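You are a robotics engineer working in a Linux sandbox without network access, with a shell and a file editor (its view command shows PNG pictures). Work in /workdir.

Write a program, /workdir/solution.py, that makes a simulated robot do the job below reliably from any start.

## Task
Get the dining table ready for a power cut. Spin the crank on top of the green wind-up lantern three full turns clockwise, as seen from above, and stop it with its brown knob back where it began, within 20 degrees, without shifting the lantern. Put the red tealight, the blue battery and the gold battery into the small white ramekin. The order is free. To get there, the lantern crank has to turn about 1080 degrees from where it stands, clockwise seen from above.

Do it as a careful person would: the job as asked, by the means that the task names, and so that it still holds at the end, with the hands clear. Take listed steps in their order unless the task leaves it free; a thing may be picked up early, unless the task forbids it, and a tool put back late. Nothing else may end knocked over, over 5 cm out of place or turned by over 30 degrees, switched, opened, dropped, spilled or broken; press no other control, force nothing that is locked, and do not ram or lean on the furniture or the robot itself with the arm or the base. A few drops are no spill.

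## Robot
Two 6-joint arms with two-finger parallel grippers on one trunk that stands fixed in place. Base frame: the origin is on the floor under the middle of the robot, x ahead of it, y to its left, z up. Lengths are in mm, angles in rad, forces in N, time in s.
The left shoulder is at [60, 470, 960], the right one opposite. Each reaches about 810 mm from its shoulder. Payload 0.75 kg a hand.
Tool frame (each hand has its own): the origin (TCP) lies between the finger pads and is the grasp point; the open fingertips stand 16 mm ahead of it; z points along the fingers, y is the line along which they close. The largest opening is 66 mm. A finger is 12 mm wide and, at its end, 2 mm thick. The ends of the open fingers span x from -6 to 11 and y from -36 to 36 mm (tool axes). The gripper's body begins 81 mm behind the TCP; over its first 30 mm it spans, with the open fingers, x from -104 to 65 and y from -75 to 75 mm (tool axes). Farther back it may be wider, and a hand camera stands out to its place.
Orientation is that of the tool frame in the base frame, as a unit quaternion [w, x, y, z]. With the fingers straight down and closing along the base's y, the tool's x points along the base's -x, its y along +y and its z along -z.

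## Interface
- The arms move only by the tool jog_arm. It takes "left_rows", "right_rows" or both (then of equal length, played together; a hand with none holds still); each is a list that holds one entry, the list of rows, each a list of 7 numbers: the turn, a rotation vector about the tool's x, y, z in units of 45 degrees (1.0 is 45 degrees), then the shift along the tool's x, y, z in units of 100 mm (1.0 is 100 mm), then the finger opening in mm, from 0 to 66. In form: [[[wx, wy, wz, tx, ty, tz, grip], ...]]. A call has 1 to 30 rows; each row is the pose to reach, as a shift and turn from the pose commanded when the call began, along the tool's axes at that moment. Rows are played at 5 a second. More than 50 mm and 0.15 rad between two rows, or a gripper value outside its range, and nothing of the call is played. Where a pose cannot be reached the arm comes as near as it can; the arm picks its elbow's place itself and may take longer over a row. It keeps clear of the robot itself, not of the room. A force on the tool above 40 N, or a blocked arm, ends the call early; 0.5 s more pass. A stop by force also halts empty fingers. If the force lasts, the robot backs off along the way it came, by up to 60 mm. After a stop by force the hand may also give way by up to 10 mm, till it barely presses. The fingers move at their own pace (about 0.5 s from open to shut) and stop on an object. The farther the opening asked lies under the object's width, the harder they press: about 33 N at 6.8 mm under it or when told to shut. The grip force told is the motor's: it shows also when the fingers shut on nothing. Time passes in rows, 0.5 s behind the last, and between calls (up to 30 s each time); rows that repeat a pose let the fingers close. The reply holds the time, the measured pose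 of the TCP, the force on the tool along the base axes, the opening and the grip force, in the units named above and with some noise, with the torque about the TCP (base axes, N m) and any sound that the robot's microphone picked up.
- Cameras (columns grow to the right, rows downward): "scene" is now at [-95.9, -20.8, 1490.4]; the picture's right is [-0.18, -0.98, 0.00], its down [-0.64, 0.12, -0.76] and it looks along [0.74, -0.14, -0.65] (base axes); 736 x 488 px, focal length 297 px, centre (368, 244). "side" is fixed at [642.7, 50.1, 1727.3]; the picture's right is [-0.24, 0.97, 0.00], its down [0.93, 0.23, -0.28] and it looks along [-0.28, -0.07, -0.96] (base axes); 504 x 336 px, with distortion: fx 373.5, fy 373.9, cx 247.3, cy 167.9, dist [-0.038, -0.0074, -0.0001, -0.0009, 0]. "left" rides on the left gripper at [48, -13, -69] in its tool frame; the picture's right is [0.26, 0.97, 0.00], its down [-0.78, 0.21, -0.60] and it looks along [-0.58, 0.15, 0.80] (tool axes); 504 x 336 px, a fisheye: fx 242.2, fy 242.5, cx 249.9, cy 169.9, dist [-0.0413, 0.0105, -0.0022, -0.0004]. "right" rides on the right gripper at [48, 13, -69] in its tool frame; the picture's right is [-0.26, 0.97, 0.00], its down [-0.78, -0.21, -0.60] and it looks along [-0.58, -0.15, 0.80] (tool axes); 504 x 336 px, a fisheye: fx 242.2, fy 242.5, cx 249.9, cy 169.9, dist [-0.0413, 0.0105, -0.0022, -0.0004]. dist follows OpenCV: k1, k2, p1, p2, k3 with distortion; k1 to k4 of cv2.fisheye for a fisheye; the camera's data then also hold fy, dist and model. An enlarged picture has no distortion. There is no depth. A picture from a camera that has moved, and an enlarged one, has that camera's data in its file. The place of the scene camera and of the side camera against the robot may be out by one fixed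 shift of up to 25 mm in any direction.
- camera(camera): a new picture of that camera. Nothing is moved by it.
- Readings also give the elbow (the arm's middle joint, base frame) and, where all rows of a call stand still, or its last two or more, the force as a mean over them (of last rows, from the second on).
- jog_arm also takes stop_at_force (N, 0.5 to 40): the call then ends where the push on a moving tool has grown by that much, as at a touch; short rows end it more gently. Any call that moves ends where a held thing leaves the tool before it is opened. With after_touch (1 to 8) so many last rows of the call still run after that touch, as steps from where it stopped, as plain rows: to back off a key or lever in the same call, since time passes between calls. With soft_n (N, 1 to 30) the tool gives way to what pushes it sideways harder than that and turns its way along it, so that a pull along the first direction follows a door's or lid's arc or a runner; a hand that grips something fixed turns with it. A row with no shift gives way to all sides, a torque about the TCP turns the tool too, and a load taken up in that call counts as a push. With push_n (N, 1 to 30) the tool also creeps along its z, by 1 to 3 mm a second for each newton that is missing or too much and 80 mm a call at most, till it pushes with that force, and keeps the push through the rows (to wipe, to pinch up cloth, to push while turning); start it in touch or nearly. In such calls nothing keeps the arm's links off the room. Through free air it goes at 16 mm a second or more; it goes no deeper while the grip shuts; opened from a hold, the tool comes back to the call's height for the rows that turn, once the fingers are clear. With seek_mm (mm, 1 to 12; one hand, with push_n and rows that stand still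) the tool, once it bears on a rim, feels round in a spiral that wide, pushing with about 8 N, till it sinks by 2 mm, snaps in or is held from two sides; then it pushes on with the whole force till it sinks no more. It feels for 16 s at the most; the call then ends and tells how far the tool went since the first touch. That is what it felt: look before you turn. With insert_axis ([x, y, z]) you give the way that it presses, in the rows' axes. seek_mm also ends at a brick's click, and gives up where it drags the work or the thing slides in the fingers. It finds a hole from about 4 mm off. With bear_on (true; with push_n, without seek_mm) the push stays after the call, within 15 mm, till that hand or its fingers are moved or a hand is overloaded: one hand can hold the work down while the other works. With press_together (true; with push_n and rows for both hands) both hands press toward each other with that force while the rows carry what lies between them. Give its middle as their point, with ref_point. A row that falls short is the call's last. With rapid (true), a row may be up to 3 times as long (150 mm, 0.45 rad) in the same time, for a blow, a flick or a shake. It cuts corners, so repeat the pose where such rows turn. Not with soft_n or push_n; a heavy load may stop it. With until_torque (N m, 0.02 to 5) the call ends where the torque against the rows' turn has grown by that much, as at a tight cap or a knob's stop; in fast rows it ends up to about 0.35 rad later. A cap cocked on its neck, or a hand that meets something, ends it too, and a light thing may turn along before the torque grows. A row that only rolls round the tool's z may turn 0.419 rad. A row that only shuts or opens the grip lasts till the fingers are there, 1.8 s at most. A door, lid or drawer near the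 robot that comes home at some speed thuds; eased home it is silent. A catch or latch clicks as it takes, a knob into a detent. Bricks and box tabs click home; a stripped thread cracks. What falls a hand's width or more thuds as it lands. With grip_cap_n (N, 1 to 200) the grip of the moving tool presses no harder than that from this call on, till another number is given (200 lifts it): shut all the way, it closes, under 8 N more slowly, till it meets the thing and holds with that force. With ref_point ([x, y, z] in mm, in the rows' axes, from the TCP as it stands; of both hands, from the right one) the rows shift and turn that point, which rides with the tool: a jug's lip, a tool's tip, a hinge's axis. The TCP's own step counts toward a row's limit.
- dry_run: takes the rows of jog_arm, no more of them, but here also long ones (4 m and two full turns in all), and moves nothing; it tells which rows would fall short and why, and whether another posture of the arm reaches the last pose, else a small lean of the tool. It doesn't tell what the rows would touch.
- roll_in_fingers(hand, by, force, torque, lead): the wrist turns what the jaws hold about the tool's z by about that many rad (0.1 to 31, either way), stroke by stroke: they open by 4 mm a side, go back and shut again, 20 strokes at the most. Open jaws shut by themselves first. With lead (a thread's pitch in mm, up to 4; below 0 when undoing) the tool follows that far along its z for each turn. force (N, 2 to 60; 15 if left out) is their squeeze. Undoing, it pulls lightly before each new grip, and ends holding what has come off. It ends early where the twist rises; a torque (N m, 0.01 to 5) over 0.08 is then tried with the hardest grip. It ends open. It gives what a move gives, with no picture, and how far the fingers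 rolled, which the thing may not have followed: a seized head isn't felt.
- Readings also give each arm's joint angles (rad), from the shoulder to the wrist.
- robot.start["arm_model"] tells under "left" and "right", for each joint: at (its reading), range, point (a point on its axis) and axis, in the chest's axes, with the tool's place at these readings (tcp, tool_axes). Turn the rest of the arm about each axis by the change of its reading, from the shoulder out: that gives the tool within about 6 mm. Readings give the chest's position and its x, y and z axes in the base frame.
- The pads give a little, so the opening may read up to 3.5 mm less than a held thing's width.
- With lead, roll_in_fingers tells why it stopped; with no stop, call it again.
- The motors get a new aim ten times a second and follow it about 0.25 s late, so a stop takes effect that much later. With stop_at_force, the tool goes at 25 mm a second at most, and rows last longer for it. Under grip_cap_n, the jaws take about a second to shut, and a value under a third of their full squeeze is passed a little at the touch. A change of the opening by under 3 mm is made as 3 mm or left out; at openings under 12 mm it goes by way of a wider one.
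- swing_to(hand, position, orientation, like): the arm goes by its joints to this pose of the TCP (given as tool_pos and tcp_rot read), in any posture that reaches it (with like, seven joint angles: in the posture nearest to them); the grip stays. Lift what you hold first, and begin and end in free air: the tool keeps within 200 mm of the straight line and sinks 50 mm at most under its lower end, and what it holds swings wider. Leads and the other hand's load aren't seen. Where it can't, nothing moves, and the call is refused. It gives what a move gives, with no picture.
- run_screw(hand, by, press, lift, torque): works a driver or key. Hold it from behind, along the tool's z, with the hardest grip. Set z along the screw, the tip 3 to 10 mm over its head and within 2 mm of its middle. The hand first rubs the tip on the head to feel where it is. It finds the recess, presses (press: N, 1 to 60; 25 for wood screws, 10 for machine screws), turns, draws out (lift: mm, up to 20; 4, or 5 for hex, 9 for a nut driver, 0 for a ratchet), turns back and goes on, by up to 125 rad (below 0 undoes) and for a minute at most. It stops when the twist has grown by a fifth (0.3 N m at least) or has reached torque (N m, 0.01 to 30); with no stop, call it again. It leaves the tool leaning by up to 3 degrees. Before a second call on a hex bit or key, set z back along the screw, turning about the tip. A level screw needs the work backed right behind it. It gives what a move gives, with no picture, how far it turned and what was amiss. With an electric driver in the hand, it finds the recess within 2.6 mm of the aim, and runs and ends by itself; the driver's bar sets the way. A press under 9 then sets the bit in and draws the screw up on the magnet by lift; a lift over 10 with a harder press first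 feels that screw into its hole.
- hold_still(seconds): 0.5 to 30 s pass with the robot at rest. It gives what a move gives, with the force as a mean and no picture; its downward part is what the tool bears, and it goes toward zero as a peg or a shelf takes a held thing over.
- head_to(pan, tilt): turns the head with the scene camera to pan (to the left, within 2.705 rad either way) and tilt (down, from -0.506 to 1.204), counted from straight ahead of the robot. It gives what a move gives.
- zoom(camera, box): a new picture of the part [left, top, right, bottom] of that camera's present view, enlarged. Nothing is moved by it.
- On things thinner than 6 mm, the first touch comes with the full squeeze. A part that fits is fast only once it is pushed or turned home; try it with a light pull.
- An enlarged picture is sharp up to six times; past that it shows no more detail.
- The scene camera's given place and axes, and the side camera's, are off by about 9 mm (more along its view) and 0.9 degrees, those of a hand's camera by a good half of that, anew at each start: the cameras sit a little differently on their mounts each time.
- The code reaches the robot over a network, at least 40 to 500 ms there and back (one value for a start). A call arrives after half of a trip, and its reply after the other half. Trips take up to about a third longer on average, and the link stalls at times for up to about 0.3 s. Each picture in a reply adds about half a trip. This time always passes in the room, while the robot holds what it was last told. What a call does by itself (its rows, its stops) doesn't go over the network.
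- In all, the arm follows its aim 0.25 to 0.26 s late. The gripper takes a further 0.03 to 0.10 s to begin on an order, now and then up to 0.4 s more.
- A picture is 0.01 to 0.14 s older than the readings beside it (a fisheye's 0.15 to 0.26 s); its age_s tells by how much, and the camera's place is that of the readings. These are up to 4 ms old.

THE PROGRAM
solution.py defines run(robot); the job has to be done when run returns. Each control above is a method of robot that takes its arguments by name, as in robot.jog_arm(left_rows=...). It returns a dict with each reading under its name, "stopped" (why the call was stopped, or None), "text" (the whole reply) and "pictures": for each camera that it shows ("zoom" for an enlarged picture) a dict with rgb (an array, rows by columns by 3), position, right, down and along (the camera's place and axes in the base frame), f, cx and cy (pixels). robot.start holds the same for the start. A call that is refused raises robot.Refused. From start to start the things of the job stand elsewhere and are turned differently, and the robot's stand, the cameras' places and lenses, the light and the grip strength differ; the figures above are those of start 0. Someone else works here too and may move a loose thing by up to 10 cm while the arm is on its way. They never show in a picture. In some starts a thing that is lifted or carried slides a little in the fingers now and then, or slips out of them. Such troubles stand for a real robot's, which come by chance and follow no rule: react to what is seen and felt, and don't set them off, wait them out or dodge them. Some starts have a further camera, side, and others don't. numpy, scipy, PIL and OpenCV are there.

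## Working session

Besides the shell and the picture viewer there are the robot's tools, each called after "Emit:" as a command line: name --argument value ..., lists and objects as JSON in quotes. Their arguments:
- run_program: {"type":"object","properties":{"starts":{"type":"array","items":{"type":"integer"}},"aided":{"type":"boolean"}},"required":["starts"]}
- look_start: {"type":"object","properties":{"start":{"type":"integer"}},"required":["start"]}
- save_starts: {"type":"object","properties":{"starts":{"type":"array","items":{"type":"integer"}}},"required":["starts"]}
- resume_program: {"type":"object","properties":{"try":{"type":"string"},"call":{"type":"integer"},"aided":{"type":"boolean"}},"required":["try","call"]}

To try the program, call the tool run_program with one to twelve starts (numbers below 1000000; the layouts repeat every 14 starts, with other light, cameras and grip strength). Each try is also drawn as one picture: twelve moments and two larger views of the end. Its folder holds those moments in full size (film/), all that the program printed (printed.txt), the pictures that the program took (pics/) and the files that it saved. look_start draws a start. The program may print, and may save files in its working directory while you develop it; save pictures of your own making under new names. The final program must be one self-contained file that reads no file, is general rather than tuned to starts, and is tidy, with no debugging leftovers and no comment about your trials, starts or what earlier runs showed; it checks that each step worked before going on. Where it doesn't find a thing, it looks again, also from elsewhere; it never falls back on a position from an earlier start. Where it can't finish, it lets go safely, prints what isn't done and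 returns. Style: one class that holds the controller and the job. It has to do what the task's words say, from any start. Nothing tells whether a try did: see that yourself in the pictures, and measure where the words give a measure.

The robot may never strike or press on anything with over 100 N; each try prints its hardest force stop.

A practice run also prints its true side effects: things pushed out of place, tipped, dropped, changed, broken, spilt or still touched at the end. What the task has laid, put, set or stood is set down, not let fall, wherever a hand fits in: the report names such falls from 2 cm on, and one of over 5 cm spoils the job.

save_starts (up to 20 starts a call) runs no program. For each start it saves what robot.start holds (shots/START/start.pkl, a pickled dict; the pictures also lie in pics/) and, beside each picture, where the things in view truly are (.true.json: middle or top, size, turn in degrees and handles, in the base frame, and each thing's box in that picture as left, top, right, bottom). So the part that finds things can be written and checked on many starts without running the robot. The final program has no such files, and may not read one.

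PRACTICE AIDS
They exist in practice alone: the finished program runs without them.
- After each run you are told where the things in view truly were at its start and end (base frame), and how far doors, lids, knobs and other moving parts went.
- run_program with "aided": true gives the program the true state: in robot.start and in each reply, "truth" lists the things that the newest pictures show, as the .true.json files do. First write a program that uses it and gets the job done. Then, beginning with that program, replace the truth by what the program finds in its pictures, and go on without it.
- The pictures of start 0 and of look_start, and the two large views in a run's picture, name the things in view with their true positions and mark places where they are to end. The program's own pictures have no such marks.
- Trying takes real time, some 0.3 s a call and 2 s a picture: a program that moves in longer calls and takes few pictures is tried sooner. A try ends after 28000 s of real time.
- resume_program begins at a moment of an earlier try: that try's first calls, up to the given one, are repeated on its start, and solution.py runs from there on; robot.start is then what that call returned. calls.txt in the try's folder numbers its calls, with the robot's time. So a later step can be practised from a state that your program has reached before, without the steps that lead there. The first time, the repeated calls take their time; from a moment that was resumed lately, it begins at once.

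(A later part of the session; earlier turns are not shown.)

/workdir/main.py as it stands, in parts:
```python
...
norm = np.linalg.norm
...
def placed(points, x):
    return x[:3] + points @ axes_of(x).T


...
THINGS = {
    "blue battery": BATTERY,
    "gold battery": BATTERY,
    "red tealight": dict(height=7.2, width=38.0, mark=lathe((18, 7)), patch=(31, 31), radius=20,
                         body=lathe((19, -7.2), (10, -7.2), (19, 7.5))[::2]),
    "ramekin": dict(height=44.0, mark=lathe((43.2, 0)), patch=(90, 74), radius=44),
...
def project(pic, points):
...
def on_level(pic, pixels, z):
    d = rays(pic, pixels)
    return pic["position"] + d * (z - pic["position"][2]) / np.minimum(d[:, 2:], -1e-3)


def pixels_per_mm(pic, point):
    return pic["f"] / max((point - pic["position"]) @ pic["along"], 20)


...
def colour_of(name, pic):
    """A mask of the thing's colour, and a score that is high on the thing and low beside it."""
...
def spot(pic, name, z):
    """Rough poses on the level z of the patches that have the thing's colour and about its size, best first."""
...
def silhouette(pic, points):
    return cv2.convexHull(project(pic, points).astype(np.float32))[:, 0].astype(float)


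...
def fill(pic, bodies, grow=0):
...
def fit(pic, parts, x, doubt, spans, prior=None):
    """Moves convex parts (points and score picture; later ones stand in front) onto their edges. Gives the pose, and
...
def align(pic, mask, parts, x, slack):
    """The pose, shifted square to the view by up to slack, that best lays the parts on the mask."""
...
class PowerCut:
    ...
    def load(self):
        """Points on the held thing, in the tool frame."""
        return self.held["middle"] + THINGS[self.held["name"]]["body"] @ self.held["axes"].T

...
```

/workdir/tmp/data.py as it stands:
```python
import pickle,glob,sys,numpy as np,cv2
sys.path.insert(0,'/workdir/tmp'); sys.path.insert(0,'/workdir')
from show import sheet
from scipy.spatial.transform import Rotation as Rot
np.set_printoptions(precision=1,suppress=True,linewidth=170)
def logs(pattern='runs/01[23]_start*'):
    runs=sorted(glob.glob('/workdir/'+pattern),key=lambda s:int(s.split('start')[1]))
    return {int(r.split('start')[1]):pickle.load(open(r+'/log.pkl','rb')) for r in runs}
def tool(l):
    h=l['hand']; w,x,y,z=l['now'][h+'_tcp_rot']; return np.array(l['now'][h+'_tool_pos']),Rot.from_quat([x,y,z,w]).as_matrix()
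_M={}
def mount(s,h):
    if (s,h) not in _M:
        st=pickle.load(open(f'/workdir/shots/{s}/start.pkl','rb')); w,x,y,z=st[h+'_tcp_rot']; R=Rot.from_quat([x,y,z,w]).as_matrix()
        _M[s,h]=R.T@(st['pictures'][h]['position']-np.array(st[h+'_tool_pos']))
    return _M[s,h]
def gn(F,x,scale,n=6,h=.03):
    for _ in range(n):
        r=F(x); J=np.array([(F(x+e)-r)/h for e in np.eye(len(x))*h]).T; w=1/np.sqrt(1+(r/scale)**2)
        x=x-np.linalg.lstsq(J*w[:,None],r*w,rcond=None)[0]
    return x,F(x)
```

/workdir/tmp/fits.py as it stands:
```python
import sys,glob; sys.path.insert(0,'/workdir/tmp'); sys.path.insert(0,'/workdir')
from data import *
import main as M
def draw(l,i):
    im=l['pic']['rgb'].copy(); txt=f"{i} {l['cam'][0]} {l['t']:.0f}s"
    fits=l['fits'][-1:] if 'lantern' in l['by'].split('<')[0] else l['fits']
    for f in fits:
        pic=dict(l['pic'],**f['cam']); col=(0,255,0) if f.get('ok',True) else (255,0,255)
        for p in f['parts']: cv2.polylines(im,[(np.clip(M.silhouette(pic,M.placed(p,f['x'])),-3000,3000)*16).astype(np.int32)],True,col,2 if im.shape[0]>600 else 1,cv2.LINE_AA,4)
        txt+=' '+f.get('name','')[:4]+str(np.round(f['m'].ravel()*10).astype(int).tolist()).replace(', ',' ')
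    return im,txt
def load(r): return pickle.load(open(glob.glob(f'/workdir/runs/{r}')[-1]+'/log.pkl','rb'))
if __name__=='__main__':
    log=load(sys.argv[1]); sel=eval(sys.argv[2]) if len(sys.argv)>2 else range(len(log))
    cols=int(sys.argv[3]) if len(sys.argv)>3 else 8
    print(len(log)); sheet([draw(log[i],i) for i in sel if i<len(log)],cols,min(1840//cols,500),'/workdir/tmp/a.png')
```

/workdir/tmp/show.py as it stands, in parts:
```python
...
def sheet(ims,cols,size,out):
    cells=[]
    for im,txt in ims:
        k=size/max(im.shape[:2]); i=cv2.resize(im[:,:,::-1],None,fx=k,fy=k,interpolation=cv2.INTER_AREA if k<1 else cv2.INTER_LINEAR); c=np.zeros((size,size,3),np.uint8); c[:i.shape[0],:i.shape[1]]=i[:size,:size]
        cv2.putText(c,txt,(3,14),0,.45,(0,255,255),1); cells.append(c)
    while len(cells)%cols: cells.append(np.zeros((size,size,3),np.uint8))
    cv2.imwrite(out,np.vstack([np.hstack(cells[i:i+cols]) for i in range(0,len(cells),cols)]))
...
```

```bash
cd /workdir/runs; cat 028_start26/printed.txt | cut -c1-900 | head -30; cd ..; python3 -c "
import pickle,numpy as np
s=pickle.load(open('shots/0/start.pkl','rb'));m=s['arm_model']['right'];a=np.array(m['point']+[m['tcp']]);print(np.linalg.norm(np.diff(a[[1,3,5,7]],axis=0),axis=1),m['range'])"
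```

```text
shift [-24,8,-30] table [751,744,759] mnt [5,1,6] [-1,-1,-3]
6:0.8,low4.8,F[-10,-4,5] 4:0.4,low2.4,F[-25,-9,2] 2:-0.8,low-0.8,F[16,6,8] 0:1.2,low-0.8,F[-5,-2,4] -2:3.3,low-0.7,F[-18,-7,6] -4:4.7,low-1.2,F[-13,-4,6] -6:8.0,low0.0,F[-19,-6,5] -8:9.0,low-1.0,F[16,6,14] right
grip 22 9.4 w23.8 [1,-1,13]; grip 14 8.7 w15.2 [4,0,13]; grip 30 8.7 w28.6 [3,0,12]; 
up 0:0.5,F[-22,-8,4] 1.5:0.4,F[-23,-11,3] 3:8.0,F[26,10,-6] 4.5:8.1,F[-6,-3,4]
6:-4.5,low-5.2,F[-28,18,5] 4:5.6,low3.0,F[-6,4,-6] 2:-0.1,low-4.7,F[30,-21,-7] 0:0.0,low-6.6,F[-27,18,6] -2:1.7,low-6.9,F[-27,19,7] -4:2.9,low-7.7,F[17,-12,10] -6:4.6,low-8.0,F[8,-8,11] -8:7.0,low-7.5,F[-6,3,9] left
grip 22 5.8 w21.4 [6,-6,7]; grip 14 5.1 w14.6 [-16,11,8]; grip 30 6.1 w30.1 [2,0,0]; 
up 0:0.4,F[-26,17,5] 1.5:1.5,F[-28,18,8] 3:2.8,F[31,-22,-8] 4.5:8.6,F[12,-8,-8]
[305.86652318 300.00708325 199.70851259] [[-3.05433, 3.05433], [-1.81514, 1.22173], [0.0, 0.0], [0.03491, 3.10669], [-3.05433, 3.05433], [-1.8326, 2.19911], [-3.05433, 3.05433]]
```

```bash
cd /workdir/tmp; cat > t9.py <<'E'
from fits import *
from multiprocessing import Pool
cv2.setNumThreads(1)
def job(r):
    log=pickle.load(open(r+'/log.pkl','rb')); out=[]
    for i,l in enumerate(log):
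        fs=[f for f in l['fits'] if f.get('name') in M.LOOSE]
        if not fs or 'check_load' in l['by']: continue
        f=fs[-1] if fs[-1]['ok'] else fs[0]; name=f['name']; shape=M.THINGS[name]
        pic=dict(l['pic'],**f['cam']); pic['hidden']=np.unpackbits(f['hidden'])[:pic['rgb'][...,0].size].reshape(pic['rgb'].shape[:2])>0
        x=f['x0']; mask,score=M.colour_of(name,pic); hand=l['cam']!='scene'
        res=[]
        for g in [M.align(pic,mask,[shape['mark']],x,15)]+M.spot(pic,name,x[2])[:3]:
            g[:3]=M.on_level(pic,M.project(pic,g[:3]),x[2]); s=M.pixels_per_mm(pic,g[:3])
            y,((e,v),)=M.fit(pic,[(shape['mark'],score)],g,(15,15,15,3,3,15) if hand else (15,15,.1,.3,.3,15),[max(3,round(mm*s)) for mm in (5,2.5,1.2,0)])
            b=[M.placed(shape['mark'],y)]; a=M.fill(pic,b)&~pic['hidden']; ring=M.fill(pic,b,int(6*s))&~M.fill(pic,b,max(int(2*s),1))&~pic['hidden']
            res.append((e,v,mask[a].mean() if a.any() else 0,mask[ring].mean() if ring.any() else 1,y))
        e,v,ins,ring,y=max(res,key=lambda o:(o[0]+o[2]-o[3])*(o[1]>.35))
        by=[b for b in ('close_in','inspect','survey','search') if b in l['by']]
        out.append((r.split('/')[-1]+f':{i}',name[:4],l['cam'][0],(by+['?'])[0]+('W' if 'see_near' in l['by'] and i and 'see_near' in log[i-1]['by'] and not log[i-1]['fits'][-1].get('ok') else ''),e,v,ins,ring,y[2]-x[2],f['ok']))
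    return out
if __name__=='__main__':
    with Pool(2) as p: R=sum(p.map(job,sorted(glob.glob('/workdir/runs/'+sys.argv[1]))),[])
    pickle.dump(R,open('t9.pkl','wb'))
    for k in sorted({(o[1],o[3]) for o in R}):
        A=np.array([o[4:9] for o in R if (o[1],o[3])==k and o[6]>.3])
        if len(A): print(k,len(A),'of',sum((o[1],o[3])==k for o in R),*[str(np.round(np.percentile(A[:,j],[0,10,50,100]),2).tolist()) for j in (0,2,3)],np.percentile(A[:,4],[0,50,100]))
E
OMP_NUM_THREADS=1 python3 t9.py '02[56]_start*'
```

```text
('blue', 'close_in') 33 of 34 [0.79, 0.85, 0.9, 1.0] [0.76, 0.8, 0.89, 0.93] [0.0, 0.0, 0.0, 0.0] [-11.8  -1.5   3.1]
('blue', 'close_inW') 1 of 1 [0.32, 0.32, 0.32, 0.32] [0.95, 0.95, 0.95, 0.95] [0.53, 0.53, 0.53, 0.53] [0.4 0.4 0.4]
('blue', 'inspect') 19 of 23 [0.46, 0.7, 0.87, 1.0] [0.36, 0.68, 0.89, 0.94] [0.0, 0.0, 0.0, 0.02] [-13.4   1.6   6. ]
('blue', 'search') 8 of 8 [0.1, 0.11, 0.15, 0.19] [0.98, 0.98, 0.99, 0.99] [0.67, 0.67, 0.73, 0.8] [-2.9 -2.   0.7]
('blue', 'survey') 78 of 78 [0.33, 0.59, 0.84, 0.88] [0.63, 0.7, 0.84, 0.94] [0.0, 0.0, 0.0, 0.16] [-0. -0.  0.]
('gold', 'close_in') 61 of 66 [0.21, 0.63, 0.78, 0.95] [0.33, 0.51, 0.76, 0.96] [0.0, 0.0, 0.0, 0.01] [-21.3  -6.9  14.4]
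('gold', 'close_inW') 2 of 6 [0.75, 0.77, 0.87, 1.0] [0.48, 0.53, 0.72, 0.96] [0.0, 0.0, 0.0, 0.0] [-12.5  -6.7  -0.9]
('gold', 'inspect') 16 of 23 [0.46, 0.86, 0.91, 1.0] [0.41, 0.9, 0.95, 0.98] [0.0, 0.0, 0.0, 0.0] [-10.4  -5.   -0.8]
('gold', 'search') 3 of 16 [0.37, 0.39, 0.45, 1.0] [0.79, 0.82, 0.94, 0.97] [0.0, 0.05, 0.23, 0.38] [-3.3 -3.2  0.9]
('gold', 'survey') 96 of 158 [0.22, 0.42, 0.75, 0.89] [0.68, 0.7, 0.85, 0.96] [0.0, 0.0, 0.0, 0.3] [-0. -0.  0.]
('red ', 'close_in') 24 of 25 [1.0, 1.0, 1.0, 1.0] [0.95, 0.96, 0.97, 0.98] [0.0, 0.0, 0.0, 0.0] [-4.4 -0.2  6.4]
('red ', 'close_inW') 1 of 1 [1.0, 1.0, 1.0, 1.0] [0.92, 0.92, 0.92, 0.92] [0.0, 0.0, 0.0, 0.0] [1. 1. 1.]
('red ', 'inspect') 10 of 11 [0.11, 0.91, 1.0, 1.0] [0.31, 0.9, 0.97, 0.97] [0.0, 0.0, 0.0, 0.0] [-12.7  -7.1   0.9]
('red ', 'search') 4 of 4 [0.38, 0.38, 0.39, 0.4] [0.7, 0.7, 0.7, 0.71] [0.01, 0.01, 0.01, 0.01] [0.5 0.9 2.3]
('red ', 'survey') 106 of 106 [0.25, 0.96, 1.0, 1.0] [0.94, 0.95, 0.96, 0.99] [0.0, 0.0, 0.0, 0.09] [-0. -0.  0.]
```

```bash
cd /workdir/tmp; cat > t10.py <<'E'
from fits import *
R=pickle.load(open('t9.pkl','rb'))
sel=[o for o in R if eval(sys.argv[1])]
print(len(sel))
if len(sel)>32: sel=[sel[i] for i in np.linspace(0,len(sel)-1,32).astype(int)]
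ims=[];L={}
for o in sel:
    r,i=o[0].split(':'); 
    if r not in L: L={r:load(r)}
    l=L[r][int(i)]; fs=[f for f in l['fits'] if f.get('name') in M.LOOSE]; f=fs[-1] if fs[-1]['ok'] else fs[0]; name=f['name']; shape=M.THINGS[name]
    pic=dict(l['pic'],**f['cam']); pic['hidden']=np.unpackbits(f['hidden'])[:pic['rgb'][...,0].size].reshape(pic['rgb'].shape[:2])>0
    x=f['x0']; mask,score=M.colour_of(name,pic); hand=l['cam']!='scene'; g=M.align(pic,mask,[shape['mark']],x,15);g[:3]=M.on_level(pic,M.project(pic,g[:3]),x[2]); s=M.pixels_per_mm(pic,g[:3])
    y,((e,v),)=M.fit(pic,[(shape['mark'],score)],g,(15,15,15,3,3,15) if hand else (15,15,.1,.3,.3,15),[max(3,round(mm*s)) for mm in (5,2.5,1.2,0)])
    im=pic['rgb'].copy(); cs,_=cv2.findContours(mask.astype(np.uint8),cv2.RETR_LIST,cv2.CHAIN_APPROX_NONE); cv2.drawContours(im,cs,-1,(255,0,255),1)
    cv2.polylines(im,[(M.silhouette(pic,M.placed(shape['mark'],y))*16).astype(np.int32)],True,(0,255,0),1,cv2.LINE_AA,4)
    c=np.clip(M.project(pic,y[:3])[0],0,im.shape[0]).astype(int); h=int(36*s); im=np.pad(im,((h,h),(h,h),(0,0)))[c[1]:c[1]+2*h,c[0]:c[0]+2*h]
    ims.append((im,r.split('start')[1]+f':{i} e{e:.2f} i{o[6]:.2f} z{y[2]:.0f}'))
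sheet(ims,8,230,'a.png')
E
python3 t10.py "o[1]=='gold' and o[3]=='close_in'"
```

```text
66
```

View /workdir/tmp/a.png

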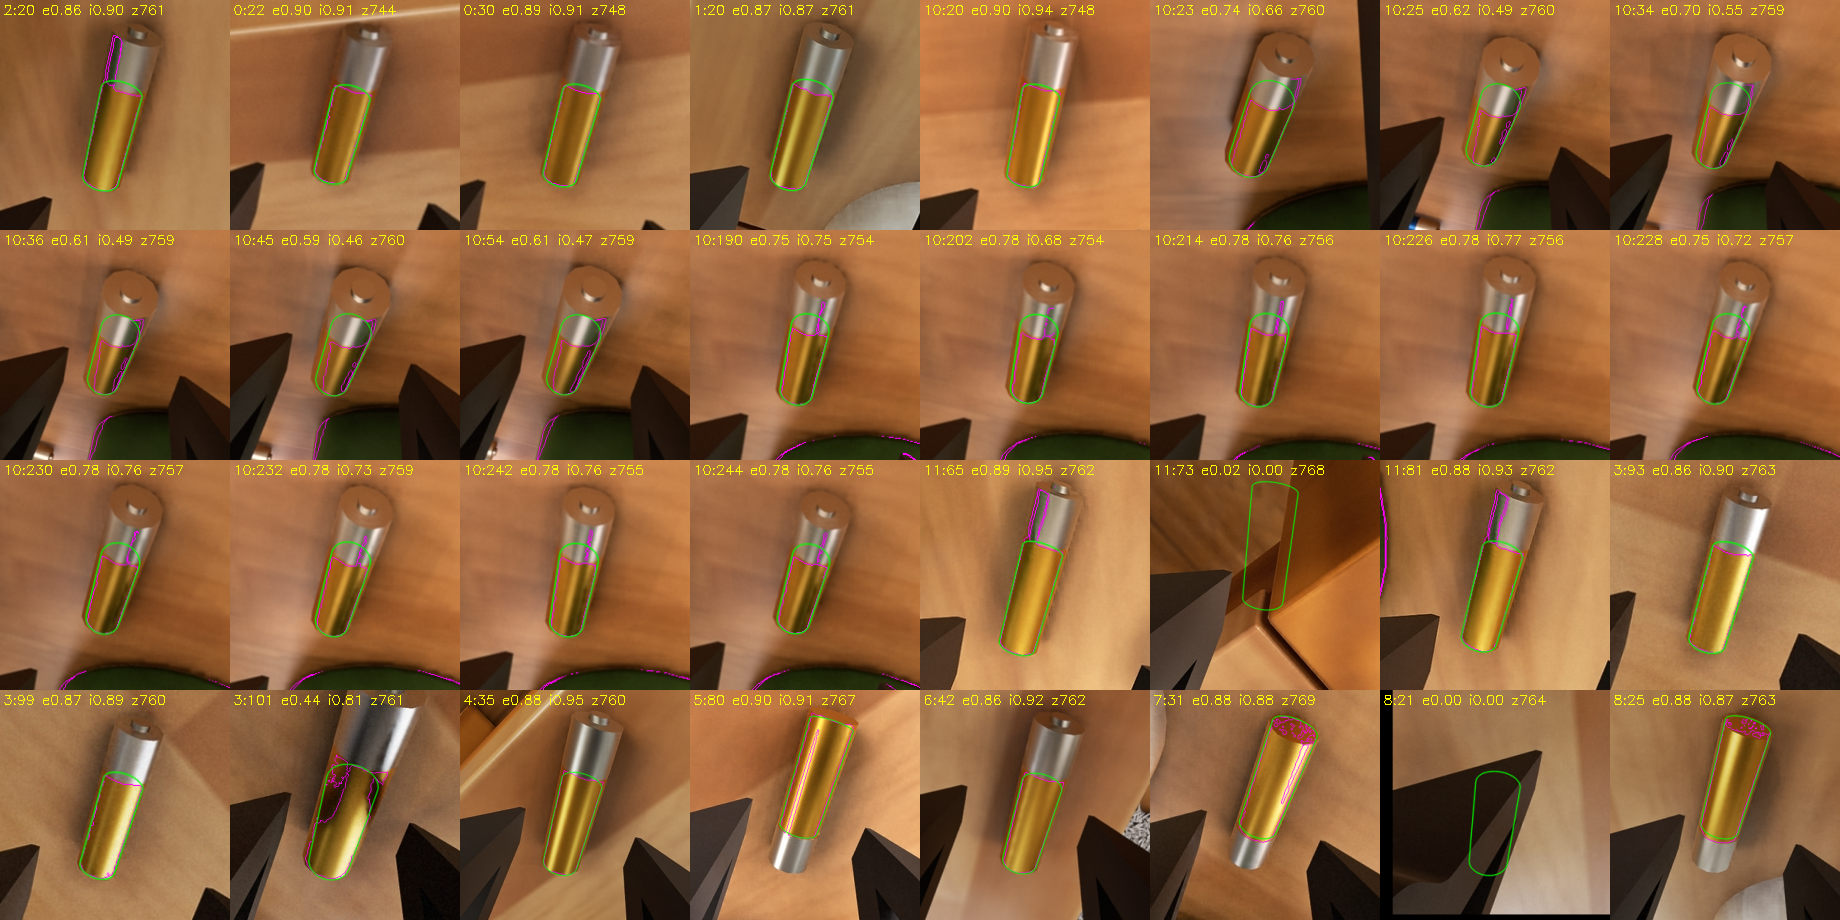

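```bash
cd /workdir/tmp; python3 t10.py "o[3] in ('survey','search') and o[6]>.3 and o[4]<.62"
```

```text
66
```

View /workdir/tmp/a.png

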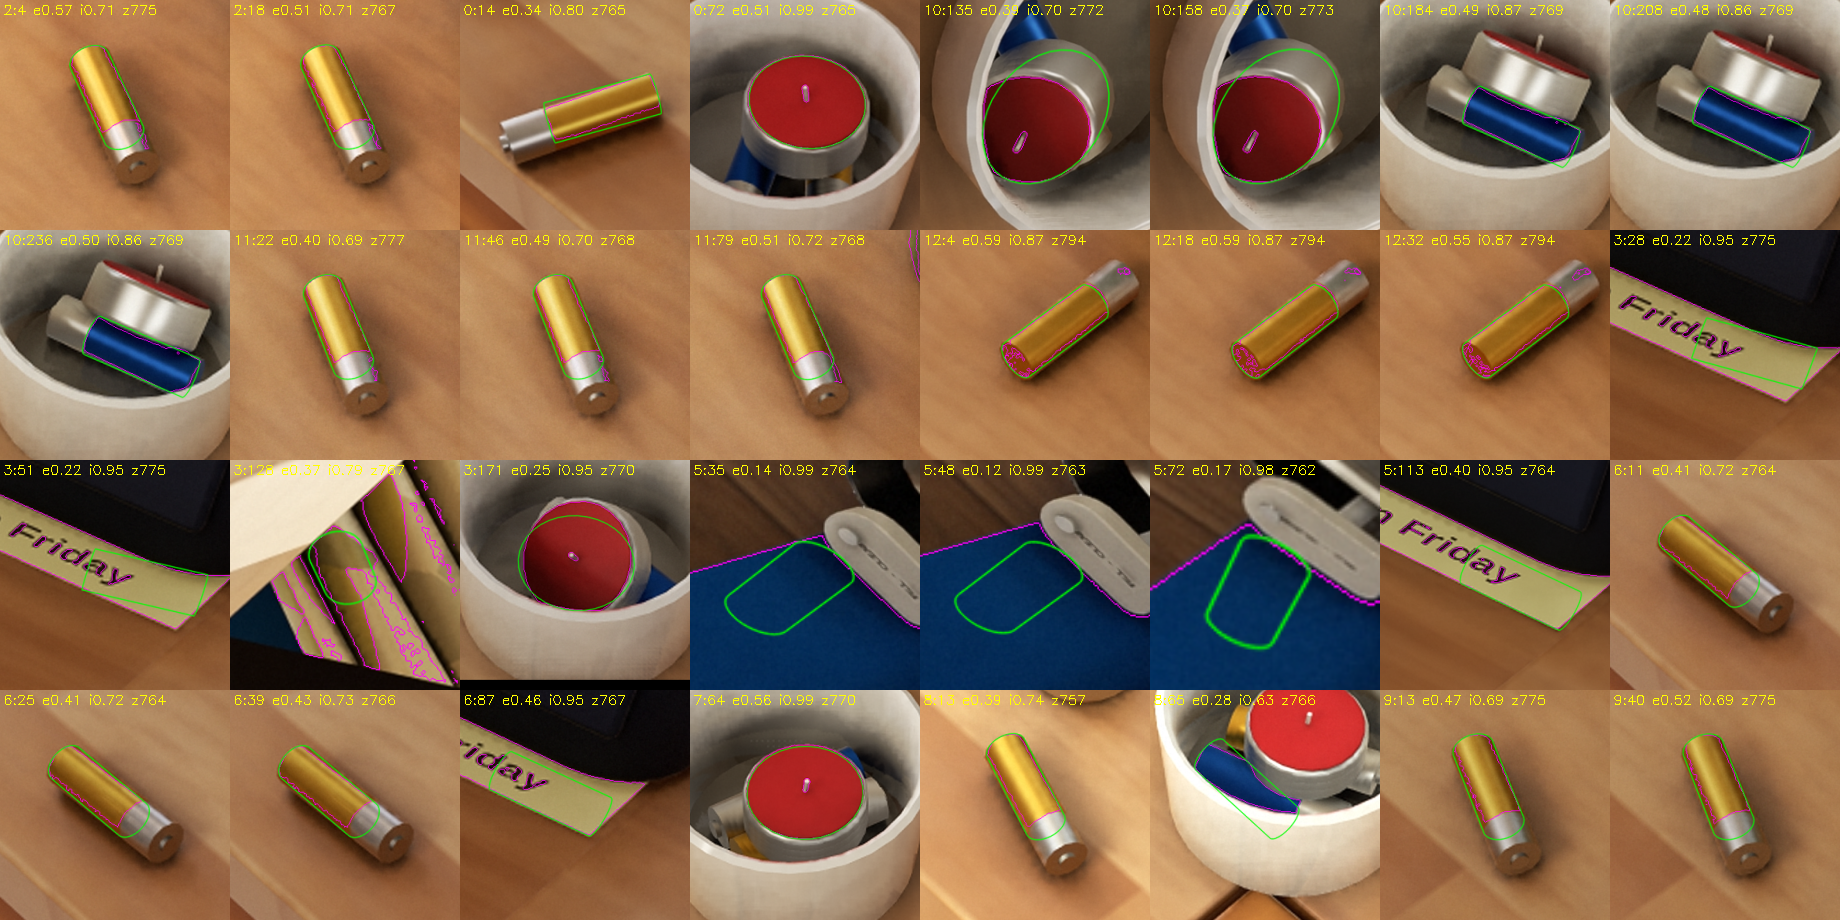

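```bash
cd /workdir/tmp; python3 -c "
import pickle
R=pickle.load(open('t9.pkl','rb'))
print([(o[0][9:],o[1],o[3],*[round(float(v),2) for v in (o[4],o[6],o[7])]) for o in R if o[6]>.3 and (o[7]>.03 or o[4]<.33) and o[1]!='blue' ])
print([(o[0][9:],*[round(float(v),2) for v in (o[4],o[6],o[7])]) for o in R if o[6]>.3 and (o[7]>.03 or o[4]<.33) and o[1]=='blue' ])
"
```

```text
[('10:21', 'gold', 'close_in', 0.21, 0.33, 0.0), ('3:6', 'gold', 'survey', 0.44, 0.95, 0.28), ('3:28', 'gold', 'survey', 0.22, 0.95, 0.26), ('3:38', 'gold', 'survey', 0.45, 0.96, 0.28), ('3:51', 'gold', 'survey', 0.22, 0.95, 0.26), ('3:62', 'gold', 'survey', 0.22, 0.95, 0.26), ('3:128', 'gold', 'search', 0.37, 0.79, 0.38), ('3:131', 'gold', 'search', 0.45, 0.97, 0.23), ('3:171', 'red ', 'survey', 0.25, 0.95, 0.09), ('4:53', 'red ', 'inspect', 0.11, 0.31, 0.0), ('5:113', 'gold', 'survey', 0.4, 0.95, 0.3), ('6:87', 'gold', 'survey', 0.46, 0.95, 0.3)]
[('3:73', 0.32, 0.95, 0.53), ('5:33', 0.17, 0.98, 0.74), ('5:35', 0.14, 0.99, 0.68), ('5:46', 0.19, 0.98, 0.74), ('5:48', 0.12, 0.99, 0.8), ('5:59', 0.19, 0.98, 0.67), ('5:61', 0.1, 0.99, 0.73), ('5:72', 0.17, 0.98, 0.73), ('5:74', 0.14, 0.99, 0.68), ('6:84', 0.33, 0.73, 0.16)]
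```

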